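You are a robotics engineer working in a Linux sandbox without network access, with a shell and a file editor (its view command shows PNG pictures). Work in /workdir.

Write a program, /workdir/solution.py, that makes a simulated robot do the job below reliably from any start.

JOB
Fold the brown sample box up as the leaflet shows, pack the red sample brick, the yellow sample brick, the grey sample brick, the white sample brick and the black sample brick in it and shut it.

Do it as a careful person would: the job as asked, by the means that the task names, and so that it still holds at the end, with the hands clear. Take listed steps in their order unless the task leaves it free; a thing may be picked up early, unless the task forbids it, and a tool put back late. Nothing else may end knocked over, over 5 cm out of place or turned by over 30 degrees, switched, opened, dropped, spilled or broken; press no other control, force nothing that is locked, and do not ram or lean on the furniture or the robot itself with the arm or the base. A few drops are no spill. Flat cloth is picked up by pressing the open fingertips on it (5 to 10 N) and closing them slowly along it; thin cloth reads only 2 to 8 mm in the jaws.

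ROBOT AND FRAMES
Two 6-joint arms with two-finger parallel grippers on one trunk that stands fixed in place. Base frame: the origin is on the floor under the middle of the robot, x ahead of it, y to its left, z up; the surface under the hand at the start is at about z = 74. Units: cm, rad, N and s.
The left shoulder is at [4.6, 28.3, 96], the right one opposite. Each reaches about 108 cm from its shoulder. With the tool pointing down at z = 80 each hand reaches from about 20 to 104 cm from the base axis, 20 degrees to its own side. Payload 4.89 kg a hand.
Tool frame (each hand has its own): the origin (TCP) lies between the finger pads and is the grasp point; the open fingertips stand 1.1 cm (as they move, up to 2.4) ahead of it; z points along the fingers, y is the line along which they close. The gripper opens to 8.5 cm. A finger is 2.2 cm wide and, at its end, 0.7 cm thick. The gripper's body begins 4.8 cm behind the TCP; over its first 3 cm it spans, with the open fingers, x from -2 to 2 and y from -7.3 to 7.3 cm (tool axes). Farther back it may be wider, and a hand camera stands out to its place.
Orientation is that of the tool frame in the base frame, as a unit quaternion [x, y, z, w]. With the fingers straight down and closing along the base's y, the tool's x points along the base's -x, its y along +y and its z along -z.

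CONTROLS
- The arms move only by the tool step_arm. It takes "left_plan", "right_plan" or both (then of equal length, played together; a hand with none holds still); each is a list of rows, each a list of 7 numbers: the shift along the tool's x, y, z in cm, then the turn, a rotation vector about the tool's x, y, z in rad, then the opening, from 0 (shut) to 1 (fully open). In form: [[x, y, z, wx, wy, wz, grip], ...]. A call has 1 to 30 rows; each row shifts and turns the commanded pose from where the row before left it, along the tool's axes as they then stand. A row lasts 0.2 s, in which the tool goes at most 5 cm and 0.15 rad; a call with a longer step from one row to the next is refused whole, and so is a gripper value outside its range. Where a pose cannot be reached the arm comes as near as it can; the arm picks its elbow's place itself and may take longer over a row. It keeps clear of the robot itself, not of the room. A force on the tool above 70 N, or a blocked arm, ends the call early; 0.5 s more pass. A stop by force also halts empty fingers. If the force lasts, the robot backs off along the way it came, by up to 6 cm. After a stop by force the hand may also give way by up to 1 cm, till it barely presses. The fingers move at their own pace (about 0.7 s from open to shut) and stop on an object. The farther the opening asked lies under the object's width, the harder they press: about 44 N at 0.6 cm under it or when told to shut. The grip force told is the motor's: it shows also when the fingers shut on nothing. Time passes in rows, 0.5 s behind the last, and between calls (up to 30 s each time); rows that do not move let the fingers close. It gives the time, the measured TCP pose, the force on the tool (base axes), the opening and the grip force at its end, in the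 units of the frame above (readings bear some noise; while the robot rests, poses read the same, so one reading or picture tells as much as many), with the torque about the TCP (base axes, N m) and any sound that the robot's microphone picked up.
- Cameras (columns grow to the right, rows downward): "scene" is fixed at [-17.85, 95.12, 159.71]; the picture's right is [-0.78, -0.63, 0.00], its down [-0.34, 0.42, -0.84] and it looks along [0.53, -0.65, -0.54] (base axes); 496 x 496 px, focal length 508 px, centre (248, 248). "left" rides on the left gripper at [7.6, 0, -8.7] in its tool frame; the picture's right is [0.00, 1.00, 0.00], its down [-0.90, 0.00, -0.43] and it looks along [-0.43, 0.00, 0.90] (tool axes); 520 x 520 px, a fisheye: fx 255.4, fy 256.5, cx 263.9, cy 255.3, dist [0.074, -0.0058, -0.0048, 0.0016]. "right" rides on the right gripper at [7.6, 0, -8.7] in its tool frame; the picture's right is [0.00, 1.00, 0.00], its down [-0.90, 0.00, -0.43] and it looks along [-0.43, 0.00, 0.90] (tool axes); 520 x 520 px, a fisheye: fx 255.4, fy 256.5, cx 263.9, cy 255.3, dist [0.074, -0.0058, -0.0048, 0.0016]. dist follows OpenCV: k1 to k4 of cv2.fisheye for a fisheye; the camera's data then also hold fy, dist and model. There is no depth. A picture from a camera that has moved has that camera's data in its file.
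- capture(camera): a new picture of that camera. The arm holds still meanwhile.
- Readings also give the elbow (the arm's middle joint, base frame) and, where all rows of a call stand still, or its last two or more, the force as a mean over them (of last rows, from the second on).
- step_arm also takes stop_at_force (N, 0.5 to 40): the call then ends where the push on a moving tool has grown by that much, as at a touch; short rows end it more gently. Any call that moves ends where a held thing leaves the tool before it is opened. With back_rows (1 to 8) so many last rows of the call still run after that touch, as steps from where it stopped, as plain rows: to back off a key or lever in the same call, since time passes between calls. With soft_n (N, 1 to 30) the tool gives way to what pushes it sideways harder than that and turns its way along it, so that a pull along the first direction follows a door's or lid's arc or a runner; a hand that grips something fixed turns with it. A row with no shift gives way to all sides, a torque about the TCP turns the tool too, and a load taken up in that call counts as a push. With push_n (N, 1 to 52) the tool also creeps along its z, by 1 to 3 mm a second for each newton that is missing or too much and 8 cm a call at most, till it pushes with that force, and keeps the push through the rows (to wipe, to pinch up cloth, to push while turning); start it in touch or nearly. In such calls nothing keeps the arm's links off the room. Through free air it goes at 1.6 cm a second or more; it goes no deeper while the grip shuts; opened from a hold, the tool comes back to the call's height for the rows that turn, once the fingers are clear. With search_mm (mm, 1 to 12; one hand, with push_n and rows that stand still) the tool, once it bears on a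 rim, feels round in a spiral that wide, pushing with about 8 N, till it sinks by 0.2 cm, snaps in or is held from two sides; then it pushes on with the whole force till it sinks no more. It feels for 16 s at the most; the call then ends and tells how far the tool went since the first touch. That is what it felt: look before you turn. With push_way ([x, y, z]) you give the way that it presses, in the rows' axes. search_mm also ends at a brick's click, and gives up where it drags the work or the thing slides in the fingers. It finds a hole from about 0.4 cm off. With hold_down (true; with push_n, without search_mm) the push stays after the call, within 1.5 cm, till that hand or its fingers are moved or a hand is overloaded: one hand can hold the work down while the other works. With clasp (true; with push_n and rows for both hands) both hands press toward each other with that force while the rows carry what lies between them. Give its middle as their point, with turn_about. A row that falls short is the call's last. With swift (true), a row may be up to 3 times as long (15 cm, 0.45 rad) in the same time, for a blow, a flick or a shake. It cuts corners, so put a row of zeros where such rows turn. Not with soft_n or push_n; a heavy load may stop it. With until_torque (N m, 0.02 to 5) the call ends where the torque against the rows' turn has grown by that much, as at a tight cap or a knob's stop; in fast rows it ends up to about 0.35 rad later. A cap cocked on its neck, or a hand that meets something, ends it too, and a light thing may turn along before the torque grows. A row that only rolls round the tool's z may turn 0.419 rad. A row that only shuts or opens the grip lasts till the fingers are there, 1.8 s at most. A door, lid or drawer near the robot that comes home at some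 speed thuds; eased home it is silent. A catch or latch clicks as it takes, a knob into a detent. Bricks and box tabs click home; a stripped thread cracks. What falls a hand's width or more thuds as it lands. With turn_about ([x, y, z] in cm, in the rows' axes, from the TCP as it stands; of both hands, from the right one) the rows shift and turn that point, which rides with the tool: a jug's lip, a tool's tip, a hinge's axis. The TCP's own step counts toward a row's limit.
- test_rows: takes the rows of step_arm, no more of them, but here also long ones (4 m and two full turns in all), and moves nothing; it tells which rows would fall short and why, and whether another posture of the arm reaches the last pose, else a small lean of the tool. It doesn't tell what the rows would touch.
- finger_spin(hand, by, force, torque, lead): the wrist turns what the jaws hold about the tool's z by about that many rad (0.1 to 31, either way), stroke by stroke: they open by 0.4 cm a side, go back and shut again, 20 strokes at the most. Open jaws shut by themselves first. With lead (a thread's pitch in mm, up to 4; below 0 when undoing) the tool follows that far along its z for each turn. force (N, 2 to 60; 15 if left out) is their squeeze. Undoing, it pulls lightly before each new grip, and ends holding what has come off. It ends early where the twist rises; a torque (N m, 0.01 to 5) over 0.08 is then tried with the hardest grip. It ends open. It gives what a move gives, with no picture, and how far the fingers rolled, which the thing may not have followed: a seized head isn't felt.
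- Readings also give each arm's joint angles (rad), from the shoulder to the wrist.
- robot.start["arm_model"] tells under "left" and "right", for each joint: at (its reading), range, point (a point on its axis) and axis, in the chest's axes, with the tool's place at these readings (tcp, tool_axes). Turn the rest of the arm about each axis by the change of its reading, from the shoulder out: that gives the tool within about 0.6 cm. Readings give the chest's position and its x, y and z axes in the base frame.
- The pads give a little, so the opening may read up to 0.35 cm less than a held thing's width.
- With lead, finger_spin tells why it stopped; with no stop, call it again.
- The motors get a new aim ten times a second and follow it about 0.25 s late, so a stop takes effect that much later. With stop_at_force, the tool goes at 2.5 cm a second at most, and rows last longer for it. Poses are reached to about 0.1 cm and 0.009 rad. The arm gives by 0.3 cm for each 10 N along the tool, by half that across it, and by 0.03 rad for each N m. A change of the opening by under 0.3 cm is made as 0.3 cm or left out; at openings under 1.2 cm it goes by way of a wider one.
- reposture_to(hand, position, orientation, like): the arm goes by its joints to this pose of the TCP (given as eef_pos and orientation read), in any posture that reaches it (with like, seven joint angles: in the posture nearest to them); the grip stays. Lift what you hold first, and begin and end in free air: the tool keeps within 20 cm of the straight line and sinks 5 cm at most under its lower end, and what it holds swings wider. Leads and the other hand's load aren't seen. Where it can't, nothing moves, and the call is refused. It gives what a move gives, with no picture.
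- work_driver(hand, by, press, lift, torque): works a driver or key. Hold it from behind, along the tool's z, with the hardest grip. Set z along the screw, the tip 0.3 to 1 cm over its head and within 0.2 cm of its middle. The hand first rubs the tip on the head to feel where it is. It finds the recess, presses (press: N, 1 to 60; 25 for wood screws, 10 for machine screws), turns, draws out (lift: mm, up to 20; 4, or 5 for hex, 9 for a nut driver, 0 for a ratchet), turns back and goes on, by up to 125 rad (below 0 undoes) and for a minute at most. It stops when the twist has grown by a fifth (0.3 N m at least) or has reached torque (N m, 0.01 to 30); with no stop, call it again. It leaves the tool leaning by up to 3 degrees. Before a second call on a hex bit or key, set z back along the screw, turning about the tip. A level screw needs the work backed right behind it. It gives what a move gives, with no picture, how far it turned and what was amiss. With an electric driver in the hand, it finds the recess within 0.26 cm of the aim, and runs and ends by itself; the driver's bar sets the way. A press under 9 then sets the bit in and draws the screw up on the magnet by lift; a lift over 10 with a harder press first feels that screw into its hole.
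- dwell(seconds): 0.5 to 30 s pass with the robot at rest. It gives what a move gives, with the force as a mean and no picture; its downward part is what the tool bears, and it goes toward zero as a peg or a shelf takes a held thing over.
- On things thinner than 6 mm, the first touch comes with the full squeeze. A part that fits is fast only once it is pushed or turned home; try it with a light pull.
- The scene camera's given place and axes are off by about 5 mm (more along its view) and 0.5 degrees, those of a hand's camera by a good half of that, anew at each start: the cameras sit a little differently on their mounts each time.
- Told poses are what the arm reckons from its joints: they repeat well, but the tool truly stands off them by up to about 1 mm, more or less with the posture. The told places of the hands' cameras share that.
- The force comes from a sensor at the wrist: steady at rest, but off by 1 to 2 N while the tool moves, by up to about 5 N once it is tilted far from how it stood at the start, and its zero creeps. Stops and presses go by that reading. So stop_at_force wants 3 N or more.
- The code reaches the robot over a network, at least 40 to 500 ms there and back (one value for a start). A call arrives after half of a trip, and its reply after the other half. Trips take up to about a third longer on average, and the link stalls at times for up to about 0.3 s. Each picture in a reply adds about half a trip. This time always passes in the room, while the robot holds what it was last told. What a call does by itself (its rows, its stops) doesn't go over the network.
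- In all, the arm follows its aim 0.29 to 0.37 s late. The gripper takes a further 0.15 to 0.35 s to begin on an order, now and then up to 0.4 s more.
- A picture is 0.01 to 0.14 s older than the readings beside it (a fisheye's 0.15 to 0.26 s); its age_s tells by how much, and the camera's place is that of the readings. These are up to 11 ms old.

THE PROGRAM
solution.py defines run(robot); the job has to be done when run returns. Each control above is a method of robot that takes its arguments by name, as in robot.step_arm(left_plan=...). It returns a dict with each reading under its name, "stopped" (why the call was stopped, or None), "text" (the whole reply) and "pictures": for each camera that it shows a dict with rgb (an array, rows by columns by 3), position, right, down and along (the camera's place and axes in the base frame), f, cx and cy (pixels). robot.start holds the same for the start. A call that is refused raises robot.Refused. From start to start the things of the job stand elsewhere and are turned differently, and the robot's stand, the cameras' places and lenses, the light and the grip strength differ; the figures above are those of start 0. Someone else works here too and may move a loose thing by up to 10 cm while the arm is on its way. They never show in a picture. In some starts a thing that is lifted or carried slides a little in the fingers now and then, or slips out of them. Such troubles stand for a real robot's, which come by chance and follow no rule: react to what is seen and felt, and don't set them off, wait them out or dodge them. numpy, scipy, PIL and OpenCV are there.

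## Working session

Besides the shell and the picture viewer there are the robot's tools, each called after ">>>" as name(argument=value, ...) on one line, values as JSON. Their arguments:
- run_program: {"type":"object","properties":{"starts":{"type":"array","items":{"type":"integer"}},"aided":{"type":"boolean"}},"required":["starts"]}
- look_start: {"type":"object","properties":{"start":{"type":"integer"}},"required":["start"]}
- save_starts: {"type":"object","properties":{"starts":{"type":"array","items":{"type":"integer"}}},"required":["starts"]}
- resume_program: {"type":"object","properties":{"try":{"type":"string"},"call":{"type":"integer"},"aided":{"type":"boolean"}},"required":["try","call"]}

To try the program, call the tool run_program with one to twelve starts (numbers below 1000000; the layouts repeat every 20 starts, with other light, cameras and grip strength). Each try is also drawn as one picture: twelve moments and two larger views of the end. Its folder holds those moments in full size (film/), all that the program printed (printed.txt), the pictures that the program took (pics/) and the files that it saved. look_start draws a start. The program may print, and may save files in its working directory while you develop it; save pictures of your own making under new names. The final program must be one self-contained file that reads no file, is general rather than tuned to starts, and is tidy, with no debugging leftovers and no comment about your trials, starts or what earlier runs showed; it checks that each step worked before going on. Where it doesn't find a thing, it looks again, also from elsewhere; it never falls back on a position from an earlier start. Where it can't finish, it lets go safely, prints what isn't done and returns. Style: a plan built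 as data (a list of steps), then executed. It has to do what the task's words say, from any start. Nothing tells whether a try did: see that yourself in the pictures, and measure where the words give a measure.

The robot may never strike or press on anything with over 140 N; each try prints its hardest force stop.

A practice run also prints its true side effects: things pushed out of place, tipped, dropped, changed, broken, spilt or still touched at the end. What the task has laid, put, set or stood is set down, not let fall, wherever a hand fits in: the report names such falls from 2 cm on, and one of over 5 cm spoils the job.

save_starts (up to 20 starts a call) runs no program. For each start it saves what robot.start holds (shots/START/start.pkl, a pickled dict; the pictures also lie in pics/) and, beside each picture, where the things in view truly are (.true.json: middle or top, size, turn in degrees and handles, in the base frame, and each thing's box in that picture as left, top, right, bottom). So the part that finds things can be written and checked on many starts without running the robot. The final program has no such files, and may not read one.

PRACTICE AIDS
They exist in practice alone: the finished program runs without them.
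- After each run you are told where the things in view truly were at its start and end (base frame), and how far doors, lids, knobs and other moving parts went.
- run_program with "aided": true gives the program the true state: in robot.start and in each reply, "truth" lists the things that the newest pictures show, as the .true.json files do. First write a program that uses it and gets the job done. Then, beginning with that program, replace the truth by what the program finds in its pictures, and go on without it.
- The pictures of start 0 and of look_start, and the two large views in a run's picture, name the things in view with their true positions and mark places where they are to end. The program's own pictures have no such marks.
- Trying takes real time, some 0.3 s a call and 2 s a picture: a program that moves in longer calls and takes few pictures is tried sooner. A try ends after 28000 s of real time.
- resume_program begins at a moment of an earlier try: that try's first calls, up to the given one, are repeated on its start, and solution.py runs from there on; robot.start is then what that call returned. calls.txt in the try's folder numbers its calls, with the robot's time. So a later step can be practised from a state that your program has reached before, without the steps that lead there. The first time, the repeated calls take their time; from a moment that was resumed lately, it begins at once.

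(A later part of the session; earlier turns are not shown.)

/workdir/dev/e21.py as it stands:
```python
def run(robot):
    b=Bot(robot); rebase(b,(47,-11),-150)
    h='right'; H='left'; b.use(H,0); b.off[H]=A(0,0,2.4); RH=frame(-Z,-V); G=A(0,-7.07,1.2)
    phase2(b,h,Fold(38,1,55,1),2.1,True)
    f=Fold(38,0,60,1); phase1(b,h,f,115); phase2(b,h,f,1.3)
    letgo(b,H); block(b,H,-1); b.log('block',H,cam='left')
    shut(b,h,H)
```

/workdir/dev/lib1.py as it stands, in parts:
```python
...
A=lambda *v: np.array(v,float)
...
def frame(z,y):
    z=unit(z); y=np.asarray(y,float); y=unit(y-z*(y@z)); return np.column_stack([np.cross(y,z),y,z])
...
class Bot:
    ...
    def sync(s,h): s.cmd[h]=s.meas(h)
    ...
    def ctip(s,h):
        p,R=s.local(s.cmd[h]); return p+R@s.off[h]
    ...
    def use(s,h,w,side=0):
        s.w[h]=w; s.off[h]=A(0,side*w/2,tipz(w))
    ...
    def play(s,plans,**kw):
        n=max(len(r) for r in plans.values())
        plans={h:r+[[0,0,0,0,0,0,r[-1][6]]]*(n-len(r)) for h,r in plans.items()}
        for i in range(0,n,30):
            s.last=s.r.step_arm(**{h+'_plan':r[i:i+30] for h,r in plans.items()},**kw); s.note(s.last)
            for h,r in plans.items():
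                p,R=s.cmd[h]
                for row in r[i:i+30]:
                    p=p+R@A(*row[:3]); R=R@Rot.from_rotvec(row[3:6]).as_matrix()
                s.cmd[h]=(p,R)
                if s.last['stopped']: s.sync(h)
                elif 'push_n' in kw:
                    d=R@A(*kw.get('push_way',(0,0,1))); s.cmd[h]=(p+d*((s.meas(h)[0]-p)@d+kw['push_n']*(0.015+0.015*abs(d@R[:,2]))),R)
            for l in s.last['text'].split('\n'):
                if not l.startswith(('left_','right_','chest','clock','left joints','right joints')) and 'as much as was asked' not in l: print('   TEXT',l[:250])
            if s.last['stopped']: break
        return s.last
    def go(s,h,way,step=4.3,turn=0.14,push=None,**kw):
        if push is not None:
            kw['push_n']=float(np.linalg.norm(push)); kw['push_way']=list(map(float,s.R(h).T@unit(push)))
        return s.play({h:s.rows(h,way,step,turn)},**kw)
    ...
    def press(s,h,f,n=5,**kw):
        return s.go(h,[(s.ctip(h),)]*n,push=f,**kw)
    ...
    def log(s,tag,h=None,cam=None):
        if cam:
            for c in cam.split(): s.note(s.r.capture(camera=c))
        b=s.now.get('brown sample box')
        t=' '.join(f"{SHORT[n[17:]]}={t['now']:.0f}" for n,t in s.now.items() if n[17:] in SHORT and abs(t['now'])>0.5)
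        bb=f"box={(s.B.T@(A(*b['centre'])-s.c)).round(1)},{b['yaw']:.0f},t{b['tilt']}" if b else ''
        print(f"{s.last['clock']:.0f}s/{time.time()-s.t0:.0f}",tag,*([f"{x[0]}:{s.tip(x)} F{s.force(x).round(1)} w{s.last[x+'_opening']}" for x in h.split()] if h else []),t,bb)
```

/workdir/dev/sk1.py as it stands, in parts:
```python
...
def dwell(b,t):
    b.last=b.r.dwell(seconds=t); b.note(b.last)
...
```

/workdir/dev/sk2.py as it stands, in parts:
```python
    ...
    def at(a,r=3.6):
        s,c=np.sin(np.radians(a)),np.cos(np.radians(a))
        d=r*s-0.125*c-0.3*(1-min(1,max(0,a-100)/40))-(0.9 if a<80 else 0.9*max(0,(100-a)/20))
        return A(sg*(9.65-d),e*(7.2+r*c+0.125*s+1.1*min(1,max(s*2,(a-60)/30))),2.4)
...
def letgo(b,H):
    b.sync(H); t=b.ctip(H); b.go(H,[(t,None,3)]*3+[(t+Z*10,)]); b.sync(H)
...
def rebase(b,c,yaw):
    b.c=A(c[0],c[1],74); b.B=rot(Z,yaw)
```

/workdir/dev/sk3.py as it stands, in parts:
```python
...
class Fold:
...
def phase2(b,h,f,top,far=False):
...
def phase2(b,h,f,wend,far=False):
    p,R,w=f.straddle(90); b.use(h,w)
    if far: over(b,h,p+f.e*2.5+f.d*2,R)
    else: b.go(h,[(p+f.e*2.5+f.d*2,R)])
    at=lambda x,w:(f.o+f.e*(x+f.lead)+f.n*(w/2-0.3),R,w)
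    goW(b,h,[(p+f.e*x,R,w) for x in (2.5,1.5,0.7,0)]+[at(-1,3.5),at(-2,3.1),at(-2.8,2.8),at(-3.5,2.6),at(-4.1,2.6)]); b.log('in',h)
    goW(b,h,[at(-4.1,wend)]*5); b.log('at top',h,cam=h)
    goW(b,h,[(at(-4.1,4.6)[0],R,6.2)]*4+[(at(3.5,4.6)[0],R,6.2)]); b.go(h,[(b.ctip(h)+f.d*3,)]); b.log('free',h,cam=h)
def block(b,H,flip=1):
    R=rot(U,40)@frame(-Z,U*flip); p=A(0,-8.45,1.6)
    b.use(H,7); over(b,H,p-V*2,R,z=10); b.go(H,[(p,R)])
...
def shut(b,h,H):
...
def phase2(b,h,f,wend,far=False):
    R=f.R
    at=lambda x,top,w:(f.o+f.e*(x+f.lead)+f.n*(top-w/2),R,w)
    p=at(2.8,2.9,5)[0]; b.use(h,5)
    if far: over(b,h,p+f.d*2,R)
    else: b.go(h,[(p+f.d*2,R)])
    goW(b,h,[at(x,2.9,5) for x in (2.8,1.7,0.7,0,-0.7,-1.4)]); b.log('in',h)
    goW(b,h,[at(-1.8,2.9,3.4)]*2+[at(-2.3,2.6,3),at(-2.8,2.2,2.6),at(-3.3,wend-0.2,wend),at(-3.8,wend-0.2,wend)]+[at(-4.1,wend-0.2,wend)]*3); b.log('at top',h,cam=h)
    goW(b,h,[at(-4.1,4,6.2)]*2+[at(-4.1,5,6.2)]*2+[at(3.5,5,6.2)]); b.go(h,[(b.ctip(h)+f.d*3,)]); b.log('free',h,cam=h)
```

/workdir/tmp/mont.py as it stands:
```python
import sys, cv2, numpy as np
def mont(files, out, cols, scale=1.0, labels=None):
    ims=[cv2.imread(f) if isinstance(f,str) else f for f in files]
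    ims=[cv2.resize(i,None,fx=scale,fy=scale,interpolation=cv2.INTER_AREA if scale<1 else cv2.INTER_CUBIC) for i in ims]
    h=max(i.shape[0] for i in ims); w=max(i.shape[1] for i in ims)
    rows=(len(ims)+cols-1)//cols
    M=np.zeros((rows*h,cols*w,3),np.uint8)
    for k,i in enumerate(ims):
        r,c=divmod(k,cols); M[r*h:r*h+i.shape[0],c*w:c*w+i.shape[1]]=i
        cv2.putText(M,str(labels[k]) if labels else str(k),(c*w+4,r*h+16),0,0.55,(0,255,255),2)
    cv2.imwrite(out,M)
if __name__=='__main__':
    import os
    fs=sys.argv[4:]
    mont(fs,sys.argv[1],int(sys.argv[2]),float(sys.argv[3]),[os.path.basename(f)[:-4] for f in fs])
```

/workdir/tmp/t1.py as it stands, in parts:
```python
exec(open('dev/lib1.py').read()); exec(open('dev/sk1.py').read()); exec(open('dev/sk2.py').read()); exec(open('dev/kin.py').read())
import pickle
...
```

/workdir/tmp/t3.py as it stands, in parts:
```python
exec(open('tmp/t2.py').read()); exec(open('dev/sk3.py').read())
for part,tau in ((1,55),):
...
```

>>> resume_program(try="028_start3", call=228, aided=true)

```text
start 3: the program ran to its end; ended at 650 s after 48 calls; force stops 0; side effects: none; picture: runs/029_start3/film.png
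truly, at the start (base frame, cm): brown sample box middle [48.6, -4.0, 74.1], turned -88.0 degrees; red sample brick middle [54.6, -27.9, 74.9], turned 36.0 degrees; brown sample box inside top [48.8, -4.0, 74.3], turned -88.0 degrees; yellow sample brick middle [44.5, -26.2, 74.9], turned 2.0 degrees; grey sample brick middle [63.9, -21.0, 74.9], turned -35.0 degrees; white sample brick middle [55.2, 24.6, 74.9], turned 44.0 degrees; black sample brick middle [46.6, 21.9, 74.9], turned -162.0 degrees; leaflet middle [76.5, 35.3, 87.3], turned -101.0 degrees; brown sample box left lid wing middle [67.6, 7.6, 74.1], turned to 0.0 degrees (shut 90.0, open 0.0); brown sample box left back ear middle [57.9, 8.3, 74.1], turned to 0.0 degrees (shut 90.0, open 0.0); brown sample box right back ear middle [58.7, -15.7, 74.1], turned to 0.0 degrees (shut 90.0, open 0.0); brown sample box right side middle [49.0, -16.0, 74.1], turned to 0.0 degrees (shut 90.0, open 0.0); brown sample box left side middle [48.2, 8.0, 74.1], turned to 0.0 degrees (shut 90.0, open 0.0); brown sample box right lid wing middle [68.3, -14.4, 74.1], turned to 0.0 degrees (shut 90.0, open 0.0); brown sample box lid middle [67.6, -3.4, 74.1], turned to 0.0 degrees (shut 90.0, open 0.0); brown sample box right front ear middle [39.0, -16.4, 74.1], turned to -0.0 degrees (shut 90.0, open 0.0)
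truly, at the end (base frame, cm): brown sample box middle [47.1, -10.6, 74.1], turned -150.0 degrees; red sample brick middle [47.2, -10.8, 75.2], turned -58.0 degrees; brown sample box inside top [47.2, -10.7, 74.3], turned -150.0 degrees; yellow sample brick middle [44.2, -12.5, 75.2], turned -59.0 degrees; grey sample brick middle [41.2, -14.3, 75.2], turned -59.0 degrees; white sample brick middle [49.9, -9.0, 75.2], turned -58.0 degrees; black sample brick middle [53.0, -7.1, 75.2], turned 122.0 degrees; brown sample box front wall middle [43.3, -4.2, 76.5], turned to 89.4 degrees (shut 90.0, open 0.0); brown sample box inner wall middle [43.7, -4.8, 76.6], turned to 94.8 degrees (shut 90.0, open 0.0); brown sample box wall top middle [43.5, -4.4, 78.9], turned to 84.3 degrees (shut 90.0, open 0.0); brown sample box right side middle [38.7, -15.5, 76.5], turned to 89.0 degrees (shut 90.0, open 0.0); brown sample box left side middle [55.4, -5.7, 76.5], turned to 90.2 degrees (shut 90.0, open 0.0); brown sample box lid flap middle [54.8, -23.8, 90.6], turned to 89.5 degrees (shut 90.0, open 0.0); brown sample box lid middle [54.1, -22.6, 83.6], turned to 19.2 degrees (shut 90.0, open 0.0); brown sample box left lid wing middle [61.4, -16.6, 84.7], turned to 85.6 degrees (shut 90.0, open 0.0); brown sample box right lid wing middle [45.1, -26.2, 84.6], turned to 76.1 degrees (shut 90.0, open 0.0)
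truly, parts that move: brown sample box left lid wing turns from 90 (shut) to 0 (open) degrees: 0 at the start, 0 to 148.8 on the way, 85.6 at the end; brown sample box left back ear turns from 90 (shut) to 0 (open) degrees: 0 at the start, 0 to 94.4 on the way, 94.3 at the end; brown sample box right back ear turns from 90 (shut) to 0 (open) degrees: 0 at the start, 0 to 112.3 on the way, 93.1 at the end; brown sample box right side turns from 90 (shut) to 0 (open) degrees: 0 at the start, 0 to 90.5 on the way, 89 at the end; brown sample box left side turns from 90 (shut) to 0 (open) degrees: 0 at the start, 0 to 90.5 on the way, 90.2 at the end; brown sample box right lid wing turns from 90 (shut) to 0 (open) degrees: 0 at the start, 0 to 146.5 on the way, 76.1 at the end; brown sample box lid turns from 90 (shut) to 0 (open) degrees: 0 at the start, -0.8 to 42 on the way, 19.2 at the end; brown sample box right front ear turns from 90 (shut) to 0 (open) degrees: -0 at the start, -0 to -0 on the way, -0 at the end
=96 Fw=90 Wt=84 Rw=108 Lid=-1 Ls=90 Rs=90 RBe=93 box=[-0.2  0.1  0.1],-149,t0
   TEXT stopped in row 9 (right hand): the held thing left the tool; the commanded pose is now the measured one
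574s/31 at top r:[ 5.85 17.44  9.05] F[ 2.5 -4.  -1.6] w2.2 Iw=96 Fw=90 Wt=84 Rw=146 Lid=-1 Ls=90 Rs=90 RBe=93 box=[-0.4  0.2  0.1],-148,t0
578s/43 free r:[15.8  18.08 10.87] F[ 1.8 -4.7 -1.5] w6.2 Iw=96 Fw=90 Wt=85 Rw=82 Ls=90 Rs=90 LBe=94 RBe=93 Bw=37 box=[-0.3  0.2  0.1],-148,t0
586s/59 clamp r:[-0.06 23.37 12.78] F[ 1.  -1.1  0.3] w0.33 Iw=96 Fw=90 Wt=85 Fl=-1 Lid=-1 Ls=90 Rs=90 Rw=81 LBe=94 box=[-0.3  0.2  0.1],-148,t0
591s/72 turned r:[ 0.04 20.31 12.73] F[4.5 0.  6. ] w0.36 Iw=96 Fw=90 Wt=85 Fl=113 Lid=3 Rw=81 Ls=90 Rs=90 Lw=86 box=[-0.3  0.2  0.1],-148,t0
597s/88 free r:[ 2.93 25.19 17.89] F[ 1.1 -1.5 -0.3] w3.0 Iw=96 Fw=90 Wt=85 Fl=57 Ls=90 Rs=90 Rw=81 LBe=94 RBe=93 box=[-0.3  0.2  0.1],-148,t0
602s/97 in r:[-0.03 21.01 11.33] F[0.1 0.3 1.7] w5.04 Iw=96 Fw=90 Wt=85 Fl=117 Lid=2 Rw=81 Ls=90 Rs=90 Lw=86 box=[-0.3  0.2  0.1],-148,t0
604s/108 at top r:[-0.04 18.82  9.75] F[ 1.1 -0.4  1. ] w1.4 Iw=96 Fw=90 Wt=85 Fl=164 Rw=81 Ls=90 Rs=90 Lw=86 box=[-0.3  0.2  0.1],-148,t0
609s/120 free r:[ 1.52 26.   17.06] F[ 0.3 -2.4 -0.4] w6.24 Iw=96 Fw=90 Wt=85 Fl=90 Ls=90 Rs=90 Lid=-1 Rw=81 LBe=94 box=[-0.3  0.2  0.1],-148,t0
619s/130 block l:[ 0.01 -8.4   1.56] F[-2.1 -2.6  1.4] w7.05 Fw=89 Iw=95 Wt=84 Fl=90 Rs=90 Ls=90 Lid=-1 Rw=81 LBe=94 box=[-0.3  0.2  0.1],-148,t0
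630s/140 behind r:[-0.07 21.55  5.07] F[-1.4 -0.1  0.6] w6.99 Fw=89 Wt=84 Lid=-1 Fl=90 Rw=81 Lw=86 Rs=90 Ls=90 Bw=37 box=[-0.3  0.2  0.1],-148,t0
632s/145 upright r:[ 0.01  8.32 11.79] F[-1.5  1.7 -0.1] w7.05 l:[ 0.01 -8.42  1.57] F[-2.5 -2.9  1.4] w7.05 Fw=89 Lid=6 Wt=84 Fl=90 Rw=81 Bw=88 Lw=86 RBe=93 LBe=94 box=[-0.3  0.2  0.1],-148,t0
636s/153 a60 r:[-0.01  3.83 12.42] F[-1.6  2.5  0.9] w7.05 Fw=89 Lid=28 Wt=84 Fl=90 Rw=81 Lw=86 Bw=91 Rs=90 RBe=93 box=[-0.2 -0.1  0.1],-150,t0
638s/159 a40 r:[-0.08  1.1  11.66] F[ 1.4 13.6 14.6] w7.44 Fw=90 Lid=42 Wt=84 Fl=90 Rw=77 Lw=86 Bw=91 RBe=105 Rs=89 box=[-0.2 -0.2  0.3],-150,t1
640s/167 a27 r:[-0.26  0.75 11.9 ] F[-0.8  7.5  6.6] w7.28 Fw=90 Wt=84 Lid=42 Fl=90 Lw=86 Rw=76 Bw=91 RBe=112 Rs=89 box=[-0.2 -0.4  0.4],-150,t2
   TEXT stopped in row 5 (left hand): the held thing left the tool; the commanded pose is now the measured one
648s/183 free r:[-0.24  0.63 18.77] F[-0.6  1.   0.6] w7.05 Fw=89 Iw=95 Wt=84 Rs=89 Ls=90 Fl=90 Lid=19 Lw=86 Rw=76 box=[-0.3 -0.3  0.1],-150,t0
```

```bash
cd /workdir; ls runs/029_start3/pics/*.png | tail -9; python3 tmp/mont.py tmp/a.png 3 1.0 $(ls runs/029_start3/pics/*.png | tail -8|head -6)
```

```text
runs/029_start3/pics/315_left.png
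runs/029_start3/pics/321_right.png
runs/029_start3/pics/323_left.png
runs/029_start3/pics/325_left.png
runs/029_start3/pics/327_left.png
runs/029_start3/pics/329_left.png
runs/029_start3/pics/333_left.png
runs/029_start3/pics/334_right.png
runs/029_start3/pics/335_scene.png
```

View /workdir/tmp/a.png

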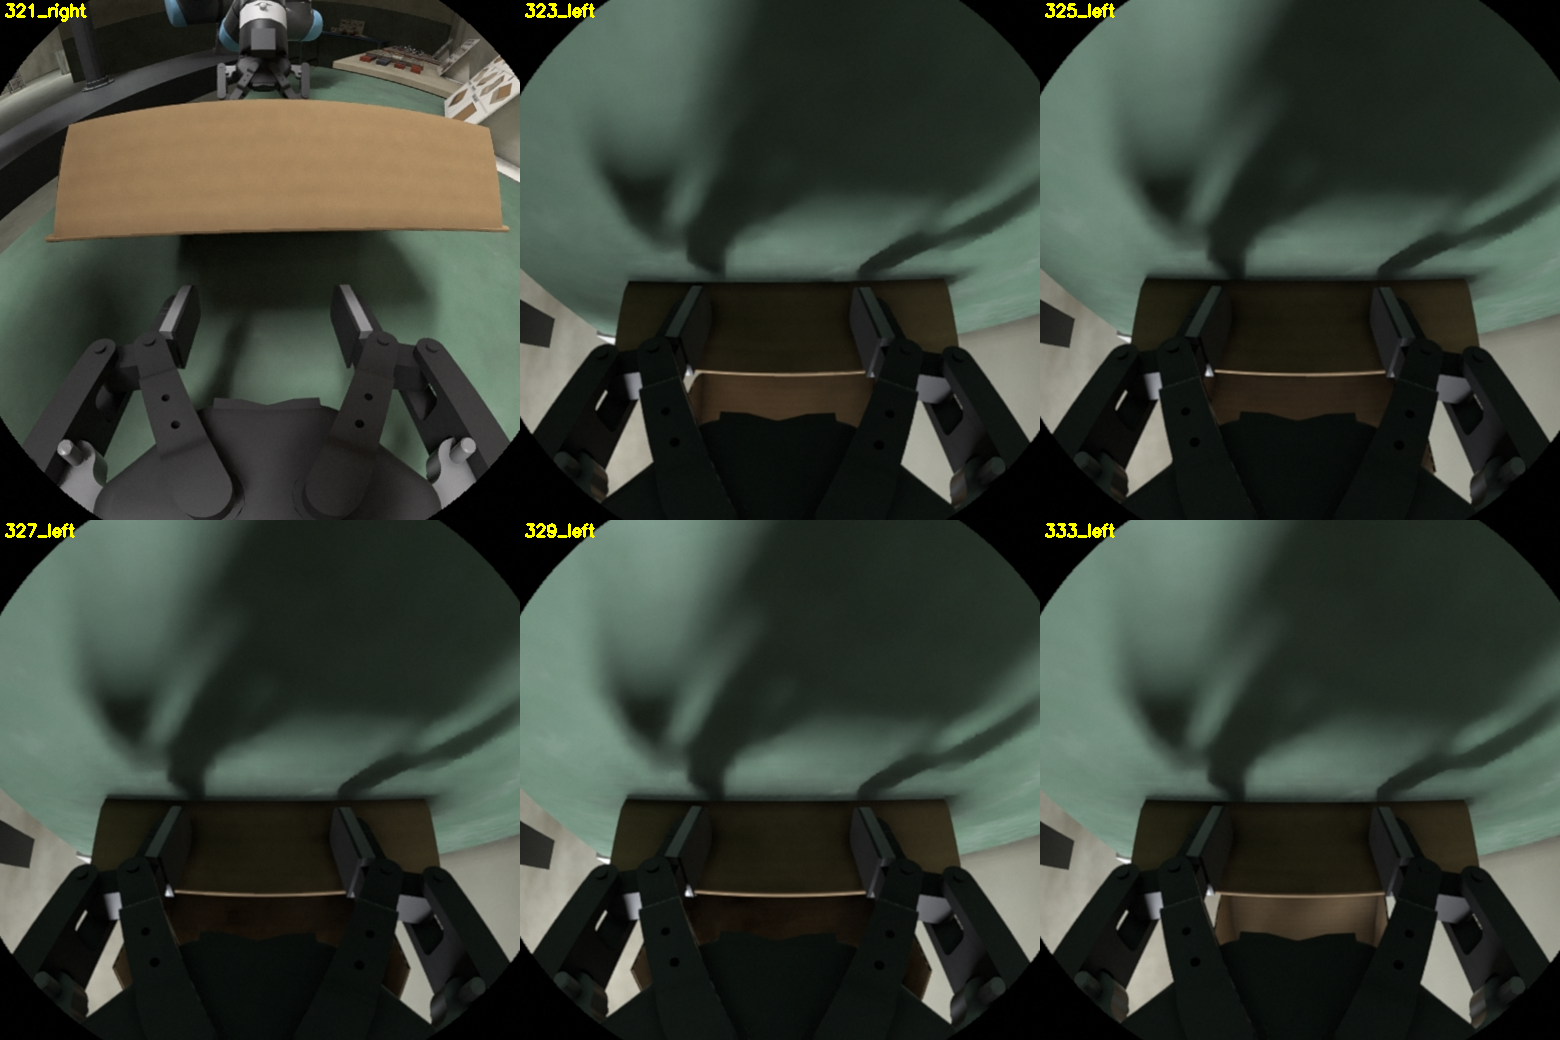

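```bash
cd /workdir; python3 - <<'E'
s=open('dev/lib1.py').read()
s=s.replace("            if s.last['stopped']: break\n","""            if s.last['stopped'] and 'left the tool' in s.last['text']:
                import re; k=i+int(re.search(r'stopped in row (\\d+)',s.last['text']).group(1))
                if k<n: return s.play({h:r[k:] for h,r in plans.items()},**kw)
            if s.last['stopped']: break
""")
open('dev/lib1.py','w').write(s)
s=open('dev/sk3.py').read()
s=s.replace("[at(-4.1,wend-0.2,wend)]*3); b.log('at top',h,cam=h)","[at(-4.1,wend-0.2,wend)]*3); dwell(b,6); b.log('at top',h,cam=h)")
open('dev/sk3.py','w').write(s)
s=open('dev/e21.py').read().replace("2.1,True","1.85,True").replace("block(b,H,-1)","block(b,H,1)").replace("f,1.3","f,1.2")
open('dev/e21.py','w').write(s)
E
cat dev/lib1.py dev/sk1.py dev/sk2.py dev/kin.py dev/sk3.py dev/e21.py > solution.py
```

```text
(no output)
```

>>> resume_program(try="028_start3", call=228, aided=true)

```text
start 3: the program ran to its end; ended at 674 s after 57 calls; force stops 0; side effects: none; picture: runs/030_start3/film.png
truly, at the start (base frame, cm): brown sample box middle [48.6, -4.0, 74.1], turned -88.0 degrees; red sample brick middle [54.6, -27.9, 74.9], turned 36.0 degrees; brown sample box inside top [48.8, -4.0, 74.3], turned -88.0 degrees; yellow sample brick middle [44.5, -26.2, 74.9], turned 2.0 degrees; grey sample brick middle [63.9, -21.0, 74.9], turned -35.0 degrees; white sample brick middle [55.2, 24.6, 74.9], turned 44.0 degrees; black sample brick middle [46.6, 21.9, 74.9], turned -162.0 degrees; leaflet middle [76.5, 35.3, 87.3], turned -101.0 degrees; brown sample box left lid wing middle [67.6, 7.6, 74.1], turned to 0.0 degrees (shut 90.0, open 0.0); brown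 sample box left back ear middle [57.9, 8.3, 74.1], turned to 0.0 degrees (shut 90.0, open 0.0); brown sample box right back ear middle [58.7, -15.7, 74.1], turned to 0.0 degrees (shut 90.0, open 0.0); brown sample box right side middle [49.0, -16.0, 74.1], turned to 0.0 degrees (shut 90.0, open 0.0); brown sample box left side middle [48.2, 8.0, 74.1], turned to 0.0 degrees (shut 90.0, open 0.0); brown sample box right lid wing middle [68.3, -14.4, 74.1], turned to 0.0 degrees (shut 90.0, open 0.0); brown sample box lid middle [67.6, -3.4, 74.1], turned to 0.0 degrees (shut 90.0, open 0.0); brown sample box right front ear middle [39.0, -16.4, 74.1], turned to -0.0 degrees (shut 90.0, open 0.0)
truly, at the end (base frame, cm): brown sample box middle [47.1, -10.9, 74.1], turned -150.0 degrees; red sample brick middle [47.2, -11.1, 75.2], turned -59.0 degrees; brown sample box inside top [47.2, -11.0, 74.3], turned -150.0 degrees; yellow sample brick middle [44.2, -12.8, 75.2], turned -59.0 degrees; grey sample brick middle [41.2, -14.6, 75.2], turned -59.0 degrees; white sample brick middle [50.0, -9.3, 75.2], turned -59.0 degrees; black sample brick middle [53.0, -7.5, 75.2], turned 122.0 degrees; brown sample box front wall middle [43.4, -4.5, 76.5], turned to 89.4 degrees (shut 90.0, open 0.0); brown sample box inner wall middle [43.7, -5.1, 76.6], turned to 94.7 degrees (shut 90.0, open 0.0); brown sample box wall top middle [43.6, -4.7, 78.9], turned to 84.4 degrees (shut 90.0, open 0.0); brown sample box lid flap middle [50.5, -16.8, 92.5], turned to 48.4 degrees (shut 90.0, open 0.0); brown sample box right side middle [38.7, -15.7, 76.5], turned to 90.3 degrees (shut 90.0, open 0.0); brown sample box left side middle [55.4, -6.1, 76.5], turned to 90.3 degrees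 (shut 90.0, open 0.0); brown sample box lid middle [51.8, -19.1, 84.6], turned to 48.0 degrees (shut 90.0, open 0.0); brown sample box right lid wing middle [42.9, -22.1, 84.6], turned to 90.3 degrees (shut 90.0, open 0.0); brown sample box left lid wing middle [59.0, -12.8, 84.6], turned to 85.7 degrees (shut 90.0, open 0.0)
truly, parts that move: brown sample box left lid wing turns from 90 (shut) to 0 (open) degrees: 0 at the start, 0 to 88.2 on the way, 85.7 at the end; brown sample box left back ear turns from 90 (shut) to 0 (open) degrees: 0 at the start, 0 to 94.3 on the way, 94.3 at the end; brown sample box right back ear turns from 90 (shut) to 0 (open) degrees: 0 at the start, 0 to 93.2 on the way, 90.1 at the end; brown sample box right side turns from 90 (shut) to 0 (open) degrees: 0 at the start, 0 to 90.4 on the way, 90.3 at the end; brown sample box left side turns from 90 (shut) to 0 (open) degrees: 0 at the start, 0 to 90.5 on the way, 90.3 at the end; brown sample box right lid wing turns from 90 (shut) to 0 (open) degrees: 0 at the start, 0 to 151.6 on the way, 90.3 at the end; brown sample box lid turns from 90 (shut) to 0 (open) degrees: 0 at the start, -4.1 to 84.1 on the way, 48 at the end; brown sample box right front ear turns from 90 (shut) to 0 (open) degrees: -0 at the start, -0 to 89.9 on the way, 89.6 at the end
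r:[15.8  18.05 10.9 ] F[ 1.8 -4.9 -1.4] w6.24 Iw=96 Fw=90 Wt=85 RFe=90 Rw=90 Ls=90 Rs=90 LBe=94 RBe=93 box=[-0.4  0.2  0.1],-148,t0
595s/85 clamp r:[-0.05 23.47 12.84] F[ 1.1 -1.5 -0.3] w0.33 Iw=96 Fw=90 Wt=85 Fl=-1 RFe=90 Lid=-1 Ls=90 Rs=90 Rw=90 box=[-0.3  0.2  0.1],-148,t0
599s/99 turned r:[ 0.11 20.31 12.72] F[ 4.3 -3.   2.6] w0.33 Iw=96 Fw=90 Wt=85 Fl=113 RFe=90 Lid=3 Rw=90 Ls=90 Rs=90 box=[-0.4  0.2  0.1],-148,t0
606s/118 free r:[ 2.98 25.31 17.93] F[ 0.8 -1.8 -0.1] w3.0 Iw=96 Fw=90 Wt=85 RFe=90 Fl=57 Ls=90 Rs=90 Rw=90 LBe=94 box=[-0.3  0.2  0.1],-148,t0
610s/129 in r:[-0.01 21.03 11.29] F[ 0.2 -1.9  0. ] w5.01 Iw=96 Fw=90 Wt=85 Fl=57 RFe=90 Rw=90 Ls=90 Rs=90 box=[-0.3  0.2  0.1],-148,t0
619s/153 at top r:[ 0.06 19.36  9.94] F[1.3 8.9 7.2] w3.93 Iw=96 Fw=90 Wt=85 Fl=70 Lid=-4 RFe=90 Rw=90 Ls=90 Rs=90 box=[-0.3 -0.2  0.1],-148,t0
624s/167 free r:[ 1.53 26.06 17.07] F[ 0.4 -1.7  0. ] w6.28 Iw=96 Fw=90 Wt=85 RFe=90 Fl=57 Ls=90 Rs=90 Lid=-1 LBe=94 box=[-0.3  0.1  0.1],-149,t0
635s/178 block l:[ 0.01 -8.43  1.58] F[-2.2 -2.9  1.6] w7.05 Fw=89 Iw=95 Wt=84 Fl=57 Rs=90 Ls=90 Lid=-1 Rw=90 LBe=94 box=[-0.3  0.1  0.1],-149,t0
646s/188 behind r:[-0.   21.53  5.18] F[-1.7  0.1  0.7] w7.09 Fw=89 Iw=95 Wt=84 Lid=-1 Fl=57 Rw=90 Lw=86 Rs=90 Ls=90 box=[-0.3  0.1  0.1],-149,t0
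648s/194 upright r:[ 0.09  8.31 11.81] F[-1.8  1.9  0.2] w7.09 l:[ 0.01 -8.42  1.58] F[-2.7 -3.2  1.2] w7.05 Fw=89 Lid=6 Iw=95 Wt=84 Fl=57 Rw=90 Bw=87 Lw=86 RBe=92 box=[-0.3  0.1  0.1],-149,t0
651s/202 a60 r:[-0.04  3.81 12.44] F[-1.   3.6  1.7] w7.09 Fw=89 Iw=95 Lid=28 Wt=84 Fl=57 Rw=90 Lw=86 Bw=91 Rs=90 box=[-0.1 -0.   0.1],-150,t0
654s/209 a40 r:[-0.02  0.73 11.23] F[-0.   2.6  1.4] w7.09 Fw=89 Iw=95 Wt=84 Lid=48 Fl=57 Rw=90 Lw=88 Bw=91 Rs=90 box=[-0.1 -0.   0.1],-150,t0
657s/216 a27 r:[ 0.04 -1.1   9.65] F[0.2 1.5 1.7] w7.12 Fw=89 Wt=84 Lid=62 Fl=57 Rw=90 Lw=88 Bw=91 Rs=90 Ls=90 RBe=93 box=[-0.1 -0.   0.1],-150,t0
660s/225 a17 r:[ 0.04 -2.22  8.08] F[-0.4  0.3  1.6] w7.09 Fw=89 Wt=84 Lid=72 Fl=57 Rw=90 Lw=88 Bw=91 Rs=90 Ls=90 RBe=93 box=[-0.1 -0.   0.1],-150,t0
662s/232 a8 r:[ 0.05 -3.05  6.48] F[0.2 1.3 2. ] w7.09 Fw=89 Wt=84 Fl=57 Lid=81 Rw=90 Lw=88 Rs=90 Ls=90 Bw=91 RBe=93 box=[-0.1 -0.   0.1],-150,t0
664s/238 a0 r:[-0.11 -3.17  6.05] F[-0.8 -0.7  3.1] w7.05 Fw=89 Fl=48 Wt=84 Lid=84 Rw=90 Lw=88 Rs=90 Ls=90 Bw=90 RBe=93 box=[-0.1 -0.   0.1],-150,t0
672s/253 free r:[ 0.07 -3.25 19.95] F[ 0.   0.2 -0.5] w6.99 Fw=89 Iw=95 Wt=84 Fl=48 Rs=90 Ls=90 Lid=48 Rw=90 Lw=86 box=[-0.1 -0.   0.1],-150,t0
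```

```bash
cd /workdir; grep -n " 60[4-9]\." runs/030_start3/calls.txt; python3 - <<'E'
s=open('dev/sk3.py').read()
s=s.replace("p=at(2.8,2.9,5)[0]","p=at(3.2,2.0,5)[0]").replace("[at(x,2.9,5) for x in (2.8,1.7,0.7,0,-0.7,-1.4)]","[at(x,t,5) for x,t in ((3.2,2),(1.7,2.1),(0.7,2.5),(0,2.7),(-0.7,2.8),(-1.4,2.8))]")
open('dev/sk3.py','w').write(s)
E
cat > dev/e21.py <<'E'
def run(robot):
    b=Bot(robot); rebase(b,(47,-11),-150)
    h='right'; H='left'; b.use(H,0); b.off[H]=A(0,0,2.4); RH=frame(-Z,-V); G=A(0,-7.07,1.2)
    f=Fold(37,0,60,1); phase2(b,h,f,1.1)
    letgo(b,H); block(b,H,1); b.log('block',H,cam='left')
    shut(b,h,H)
E
cat dev/lib1.py dev/sk1.py dev/sk2.py dev/kin.py dev/sk3.py dev/e21.py > solution.py
```

```text
246:246 605.9 s step_arm
247:247 607.6 s step_arm
248:248 609.9 s step_arm
```

>>> resume_program(try="030_start3", call=246, aided=true)

```text
start 3: the program ran to its end; ended at 673 s after 39 calls; force stops 0; side effects: none; picture: runs/031_start3/film.png
truly, at the start (base frame, cm): brown sample box middle [48.6, -4.0, 74.1], turned -88.0 degrees; red sample brick middle [54.6, -27.9, 74.9], turned 36.0 degrees; brown sample box inside top [48.8, -4.0, 74.3], turned -88.0 degrees; yellow sample brick middle [44.5, -26.2, 74.9], turned 2.0 degrees; grey sample brick middle [63.9, -21.0, 74.9], turned -35.0 degrees; white sample brick middle [55.2, 24.6, 74.9], turned 44.0 degrees; black sample brick middle [46.6, 21.9, 74.9], turned -162.0 degrees; leaflet middle [76.5, 35.3, 87.3], turned -101.0 degrees; brown sample box left lid wing middle [67.6, 7.6, 74.1], turned to 0.0 degrees (shut 90.0, open 0.0); brown sample box left back ear middle [57.9, 8.3, 74.1], turned to 0.0 degrees (shut 90.0, open 0.0); brown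 sample box right back ear middle [58.7, -15.7, 74.1], turned to 0.0 degrees (shut 90.0, open 0.0); brown sample box right side middle [49.0, -16.0, 74.1], turned to 0.0 degrees (shut 90.0, open 0.0); brown sample box left side middle [48.2, 8.0, 74.1], turned to 0.0 degrees (shut 90.0, open 0.0); brown sample box right lid wing middle [68.3, -14.4, 74.1], turned to 0.0 degrees (shut 90.0, open 0.0); brown sample box lid middle [67.6, -3.4, 74.1], turned to 0.0 degrees (shut 90.0, open 0.0); brown sample box right front ear middle [39.0, -16.4, 74.1], turned to -0.0 degrees (shut 90.0, open 0.0)
truly, at the end (base frame, cm): brown sample box middle [47.2, -10.9, 74.1], turned -150.0 degrees; red sample brick middle [47.3, -11.1, 75.2], turned -59.0 degrees; brown sample box inside top [47.3, -11.0, 74.3], turned -150.0 degrees; yellow sample brick middle [44.4, -12.9, 75.2], turned -59.0 degrees; grey sample brick middle [41.3, -14.6, 75.2], turned -59.0 degrees; white sample brick middle [50.1, -9.3, 75.2], turned -59.0 degrees; black sample brick middle [53.1, -7.5, 75.2], turned 122.0 degrees; brown sample box front wall middle [43.5, -4.5, 76.5], turned to 89.4 degrees (shut 90.0, open 0.0); brown sample box inner wall middle [43.9, -5.1, 76.6], turned to 94.5 degrees (shut 90.0, open 0.0); brown sample box wall top middle [43.7, -4.7, 78.9], turned to 84.6 degrees (shut 90.0, open 0.0); brown sample box lid flap middle [50.6, -16.7, 90.8], turned to 98.6 degrees (shut 90.0, open 0.0); brown sample box right side middle [38.9, -15.7, 76.5], turned to 90.3 degrees (shut 90.0, open 0.0); brown sample box left side middle [55.6, -6.1, 76.5], turned to 90.3 degrees (shut 90.0, open 0.0); brown sample box lid middle [52.0, -19.1, 84.6], turned to 48.5 degrees (shut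 90.0, open 0.0); brown sample box right lid wing middle [43.1, -22.2, 84.6], turned to 90.3 degrees (shut 90.0, open 0.0); brown sample box right back ear middle [44.7, -20.5, 76.5], turned to 89.5 degrees (shut 90.0, open 0.0)
truly, parts that move: brown sample box left lid wing turns from 90 (shut) to 0 (open) degrees: 0 at the start, 0 to 88.2 on the way, 85.7 at the end; brown sample box left back ear turns from 90 (shut) to 0 (open) degrees: 0 at the start, 0 to 94.3 on the way, 94.3 at the end; brown sample box right back ear turns from 90 (shut) to 0 (open) degrees: 0 at the start, 0 to 93.2 on the way, 89.5 at the end; brown sample box right side turns from 90 (shut) to 0 (open) degrees: 0 at the start, 0 to 90.4 on the way, 90.3 at the end; brown sample box left side turns from 90 (shut) to 0 (open) degrees: 0 at the start, 0 to 90.5 on the way, 90.3 at the end; brown sample box right lid wing turns from 90 (shut) to 0 (open) degrees: 0 at the start, 0 to 151.6 on the way, 90.3 at the end; brown sample box lid turns from 90 (shut) to 0 (open) degrees: 0 at the start, -1.3 to 86.5 on the way, 48.5 at the end; brown sample box right front ear turns from 90 (shut) to 0 (open) degrees: -0 at the start, -0 to 89.6 on the way, 89.6 at the end
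610s/12 in r:[ 0.07 21.3  11.01] F[0.6 1.3 2.6] w5.04 Iw=96 Fw=90 Wt=85 Fl=125 RFe=90 Lid=2 Rw=90 Ls=90 Rs=90 box=[-0.3  0.2  0.1],-148,t0
620s/37 at top r:[ 0.14 19.04  9.38] F[ 2.  -0.8  0.9] w1.27 Iw=96 Fw=90 Wt=85 Fl=166 Lid=-1 RFe=90 Rw=90 Ls=90 Rs=90 box=[-0.3  0.2  0.1],-148,t0
624s/49 free r:[ 1.57 26.22 16.72] F[ 0.4 -1.9 -0.5] w6.24 Iw=96 Fw=90 Wt=85 RFe=90 Fl=99 Ls=90 Rs=90 Lid=-1 Rw=90 box=[-0.3  0.2  0.1],-148,t0
635s/61 block l:[ 0.04 -8.42  1.57] F[-1.9 -2.9  1.4] w7.05 Fw=89 Iw=94 Wt=85 Fl=99 Rs=90 Ls=90 Lid=-1 Rw=90 LBe=94 box=[-0.3  0.2  0.1],-148,t0
646s/70 behind r:[ 0.11 21.53  5.14] F[-1.7 -0.   0.4] w7.05 Fw=89 Iw=94 Wt=85 Lid=-1 Fl=99 Rw=90 Lw=86 Rs=90 Ls=90 box=[-0.3  0.2  0.1],-148,t0
648s/75 upright r:[ 0.12  8.24 11.89] F[-1.8  1.3  0.3] w7.05 l:[ 0.04 -8.42  1.58] F[-2.5 -2.8  1.2] w7.05 Fw=89 Lid=6 Iw=94 Wt=85 Fl=99 Rw=90 Bw=88 Lw=86 RBe=92 box=[-0.3  0.2  0.1],-148,t0
652s/86 a60 r:[ 0.06  3.78 12.49] F[-2.1  3.   0.9] w7.05 Fw=89 Iw=94 Lid=28 Wt=85 Fl=99 Rw=90 Lw=86 Bw=91 Rs=90 box=[-0.3 -0.1  0.1],-150,t0
654s/92 a40 r:[ 0.02  0.71 11.2 ] F[0.6 2.  1.8] w7.05 Fw=89 Iw=94 Wt=85 Lid=48 Fl=99 Rw=90 Lw=88 Bw=91 Rs=90 box=[-0.3 -0.1  0.1],-150,t0
657s/99 a27 r:[ 0.02 -1.11  9.71] F[-0.8  1.8  1.3] w7.05 Fw=89 Iw=94 Wt=85 Lid=61 Fl=99 Rw=90 Lw=88 Bw=91 Rs=90 Ls=90 box=[-0.3 -0.1  0.1],-150,t0
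659s/105 a17 r:[ 0.04 -2.28  8.21] F[0.6 1.2 2. ] w7.05 Fw=89 Iw=94 Wt=85 Lid=72 Fl=99 Rw=90 Lw=88 Bw=91 Rs=90 Ls=90 RBe=93 box=[-0.3 -0.1  0.1],-150,t0
661s/112 a8 r:[ 0.07 -3.1   6.57] F[-0.3  0.7  1.7] w7.05 Fw=89 Iw=94 Wt=85 Fl=99 Lid=81 Rw=90 Lw=88 Rs=90 Bw=91 Ls=90 RBe=93 box=[-0.3 -0.1  0.1],-150,t0
663s/118 a0 r:[-0.06 -3.65  5.54] F[ 0.5  1.1 13.1] w7.05 Fw=89 Iw=94 Wt=85 Fl=99 Lid=86 Rw=90 Lw=88 Rs=90 Ls=90 Bw=91 RBe=93 box=[-0.3 -0.1  0.1],-150,t0
672s/135 free r:[ 0.06 -4.03 19.03] F[-0.1  0.   0.1] w7.05 Fw=89 Iw=94 Wt=85 Fl=99 Rs=90 Ls=90 Lid=48 Rw=90 RBe=90 box=[-0.2  0.   0.1],-150,t0
```

```bash
cd /workdir; grep -n " 66[1-5]\." runs/031_start3/calls.txt; cat > dev/e22.py <<'E'
def run(robot):
    b=Bot(robot); rebase(b,(47.2,-10.9),-150)
    h='right'; H='left'; b.use(H,7); b.use(h,7)
    b.log('',h,cam='left right')
    for F in (8,15,22,30):
        b.press(h,(0,0,-F),8); b.log('F%d'%F,h)
    b.log('',h,cam='left right')
    b.sync(h)
    for k in (1,1,1,3): b.go(h,[(b.ctip(h)+Z*k,)]); b.log('up',h)
E
cat dev/lib1.py dev/sk1.py dev/sk2.py dev/kin.py dev/sk3.py dev/e22.py > solution.py
```

```text
276:276 661.0 s step_arm
277:277 661.3 s capture
278:278 663.1 s step_arm
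279:279 663.4 s capture
```

>>> resume_program(try="031_start3", call=279, aided=true)

```text
start 3: the program ran to its end; ended at 680 s after 12 calls; force stops 0; side effects: sample box lid is still touched; picture: runs/032_start3/film.png
truly, at the start (base frame, cm): brown sample box middle [48.6, -4.0, 74.1], turned -88.0 degrees; red sample brick middle [54.6, -27.9, 74.9], turned 36.0 degrees; brown sample box inside top [48.8, -4.0, 74.3], turned -88.0 degrees; yellow sample brick middle [44.5, -26.2, 74.9], turned 2.0 degrees; grey sample brick middle [63.9, -21.0, 74.9], turned -35.0 degrees; white sample brick middle [55.2, 24.6, 74.9], turned 44.0 degrees; black sample brick middle [46.6, 21.9, 74.9], turned -162.0 degrees; leaflet middle [76.5, 35.3, 87.3], turned -101.0 degrees; brown sample box left lid wing middle [67.6, 7.6, 74.1], turned to 0.0 degrees (shut 90.0, open 0.0); brown sample box left back ear middle [57.9, 8.3, 74.1], turned to 0.0 degrees (shut 90.0, open 0.0); brown sample box right back ear middle [58.7, -15.7, 74.1], turned to 0.0 degrees (shut 90.0, open 0.0); brown sample box right side middle [49.0, -16.0, 74.1], turned to 0.0 degrees (shut 90.0, open 0.0); brown sample box left side middle [48.2, 8.0, 74.1], turned to 0.0 degrees (shut 90.0, open 0.0); brown sample box right lid wing middle [68.3, -14.4, 74.1], turned to 0.0 degrees (shut 90.0, open 0.0); brown sample box lid middle [67.6, -3.4, 74.1], turned to 0.0 degrees (shut 90.0, open 0.0); brown sample box right front ear middle [39.0, -16.4, 74.1], turned to -0.0 degrees (shut 90.0, open 0.0)
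truly, at the end (base frame, cm): brown sample box middle [47.3, -11.0, 74.1], turned -150.0 degrees; brown sample box front wall middle [43.6, -4.6, 76.5], turned to 89.4 degrees (shut 90.0, open 0.0); brown sample box inner wall middle [43.9, -5.2, 76.6], turned to 94.5 degrees (shut 90.0, open 0.0); brown sample box wall top middle [43.7, -4.9, 78.9], turned to 84.6 degrees (shut 90.0, open 0.0); brown sample box lid flap middle [44.6, -6.3, 81.9], turned to 98.5 degrees (shut 90.0, open 0.0); brown sample box lid middle [48.0, -12.2, 81.3], turned to 74.2 degrees (shut 90.0, open 0.0); brown sample box right lid wing middle [39.6, -16.0, 79.7], turned to 90.3 degrees (shut 90.0, open 0.0); brown sample box left lid wing middle [55.5, -6.8, 79.7], turned to 88.1 degrees (shut 90.0, open 0.0); brown sample box right side middle [39.0, -15.9, 76.5], turned to 90.3 degrees (shut 90.0, open 0.0); brown sample box left side middle [55.6, -6.2, 76.5], turned to 90.3 degrees (shut 90.0, open 0.0); brown sample box back wall middle [51.1, -17.6, 76.5], turned to 85.0 degrees (shut 90.0, open 0.0)
truly, parts that move: brown sample box left lid wing turns from 90 (shut) to 0 (open) degrees: 0 at the start, 0 to 88.2 on the way, 88.1 at the end; brown sample box left back ear turns from 90 (shut) to 0 (open) degrees: 0 at the start, 0 to 94.3 on the way, 94.3 at the end; brown sample box right back ear turns from 90 (shut) to 0 (open) degrees: 0 at the start, 0 to 93.2 on the way, 90 at the end; brown sample box right side turns from 90 (shut) to 0 (open) degrees: 0 at the start, 0 to 90.4 on the way, 90.3 at the end; brown sample box left side turns from 90 (shut) to 0 (open) degrees: 0 at the start, 0 to 90.4 on the way, 90.3 at the end; brown sample box right lid wing turns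 from 90 (shut) to 0 (open) degrees: 0 at the start, 0 to 90.4 on the way, 90.3 at the end; brown sample box lid turns from 90 (shut) to 0 (open) degrees: 0 at the start, -0.8 to 89.8 on the way, 74.2 at the end; brown sample box right front ear turns from 90 (shut) to 0 (open) degrees: -0 at the start, -0 to 89.6 on the way, 89.6 at the end
663s/4  r:[ 0.16 -3.69  5.54] F[ 0.3  0.7 13.2] w7.05 Fw=89 Iw=94 Wt=85 Fl=99 Lid=86 Rw=90 Lw=88 Rs=90 Ls=90 Bw=91 RBe=93 box=[0.  0.  0.1],-150,t0
667s/11 F8 r:[ 0.19 -3.66  5.73] F[-0.3  1.   8. ] w7.05 Fw=89 Iw=94 Wt=85 Fl=99 Lid=86 Rw=90 Lw=88 Rs=90 Ls=90 Bw=90 RBe=93 box=[0.  0.  0.1],-150,t0
670s/16 F15 r:[ 0.15 -3.71  5.48] F[ 0.9 -1.2 15.1] w7.05 Fw=89 Iw=94 Wt=85 Fl=99 Lid=87 Rw=90 Lw=88 Rs=90 Ls=90 Bw=91 RBe=93 box=[0.  0.  0.1],-150,t0
672s/22 F22 r:[ 0.13 -3.79  5.28] F[ 0.6 -0.8 21.5] w7.05 Fw=89 Iw=94 Fl=99 Wt=85 Lid=88 Rw=90 Lw=88 Rs=90 Ls=90 Bw=91 RBe=93 box=[0.  0.  0.1],-150,t0
675s/30 F30 r:[ 0.06 -3.84  4.98] F[ 1.3 -2.6 29.7] w7.05 Fw=89 Iw=94 Fl=98 Wt=85 Lid=90 Rw=90 Lw=88 Rs=90 Ls=90 Bw=91 RBe=93 box=[-0.1  0.   0.1],-150,t0
675s/34  r:[ 0.06 -3.84  4.98] F[ 1.3 -2.6 29.7] w7.05 Fw=89 Iw=94 Fl=98 Wt=85 Lid=90 Rw=90 Lw=88 Rs=90 Ls=90 Bw=91 RBe=93 box=[-0.1  0.   0.1],-150,t0
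676s/37 up r:[ 0.14 -3.78  5.45] F[ 0.4 -0.2 16.5] w7.05 Fw=89 Iw=94 Wt=85 Fl=98 Lid=88 Rw=90 Lw=88 Rs=90 Ls=90 Bw=90 RBe=93 box=[-0.   0.1  0.1],-150,t0
678s/39 up r:[ 0.23 -3.75  5.91] F[-0.2  0.9  3.6] w7.05 Fw=89 Iw=94 Wt=85 Fl=98 Lid=87 Rw=90 Lw=88 Rs=90 Ls=90 Bw=89 RBe=93 box=[-0.   0.1  0.1],-150,t0
679s/42 up r:[ 0.25 -3.74  6.81] F[ 0.2 -0.2  0.5] w7.05 Fw=89 Iw=94 Wt=85 Fl=98 Lid=84 Rw=90 Lw=88 Rs=90 Ls=90 Bw=87 RBe=93 box=[-0.   0.1  0.1],-150,t0
680s/45 up r:[ 0.29 -3.89  9.82] F[ 0.1 -0.6  0.1] w7.05 Fw=89 Iw=94 Wt=85 Fl=98 Lid=74 Rw=90 Lw=88 Rs=90 Ls=90 Bw=85 RBe=90 box=[-0.   0.1  0.1],-150,t0
```

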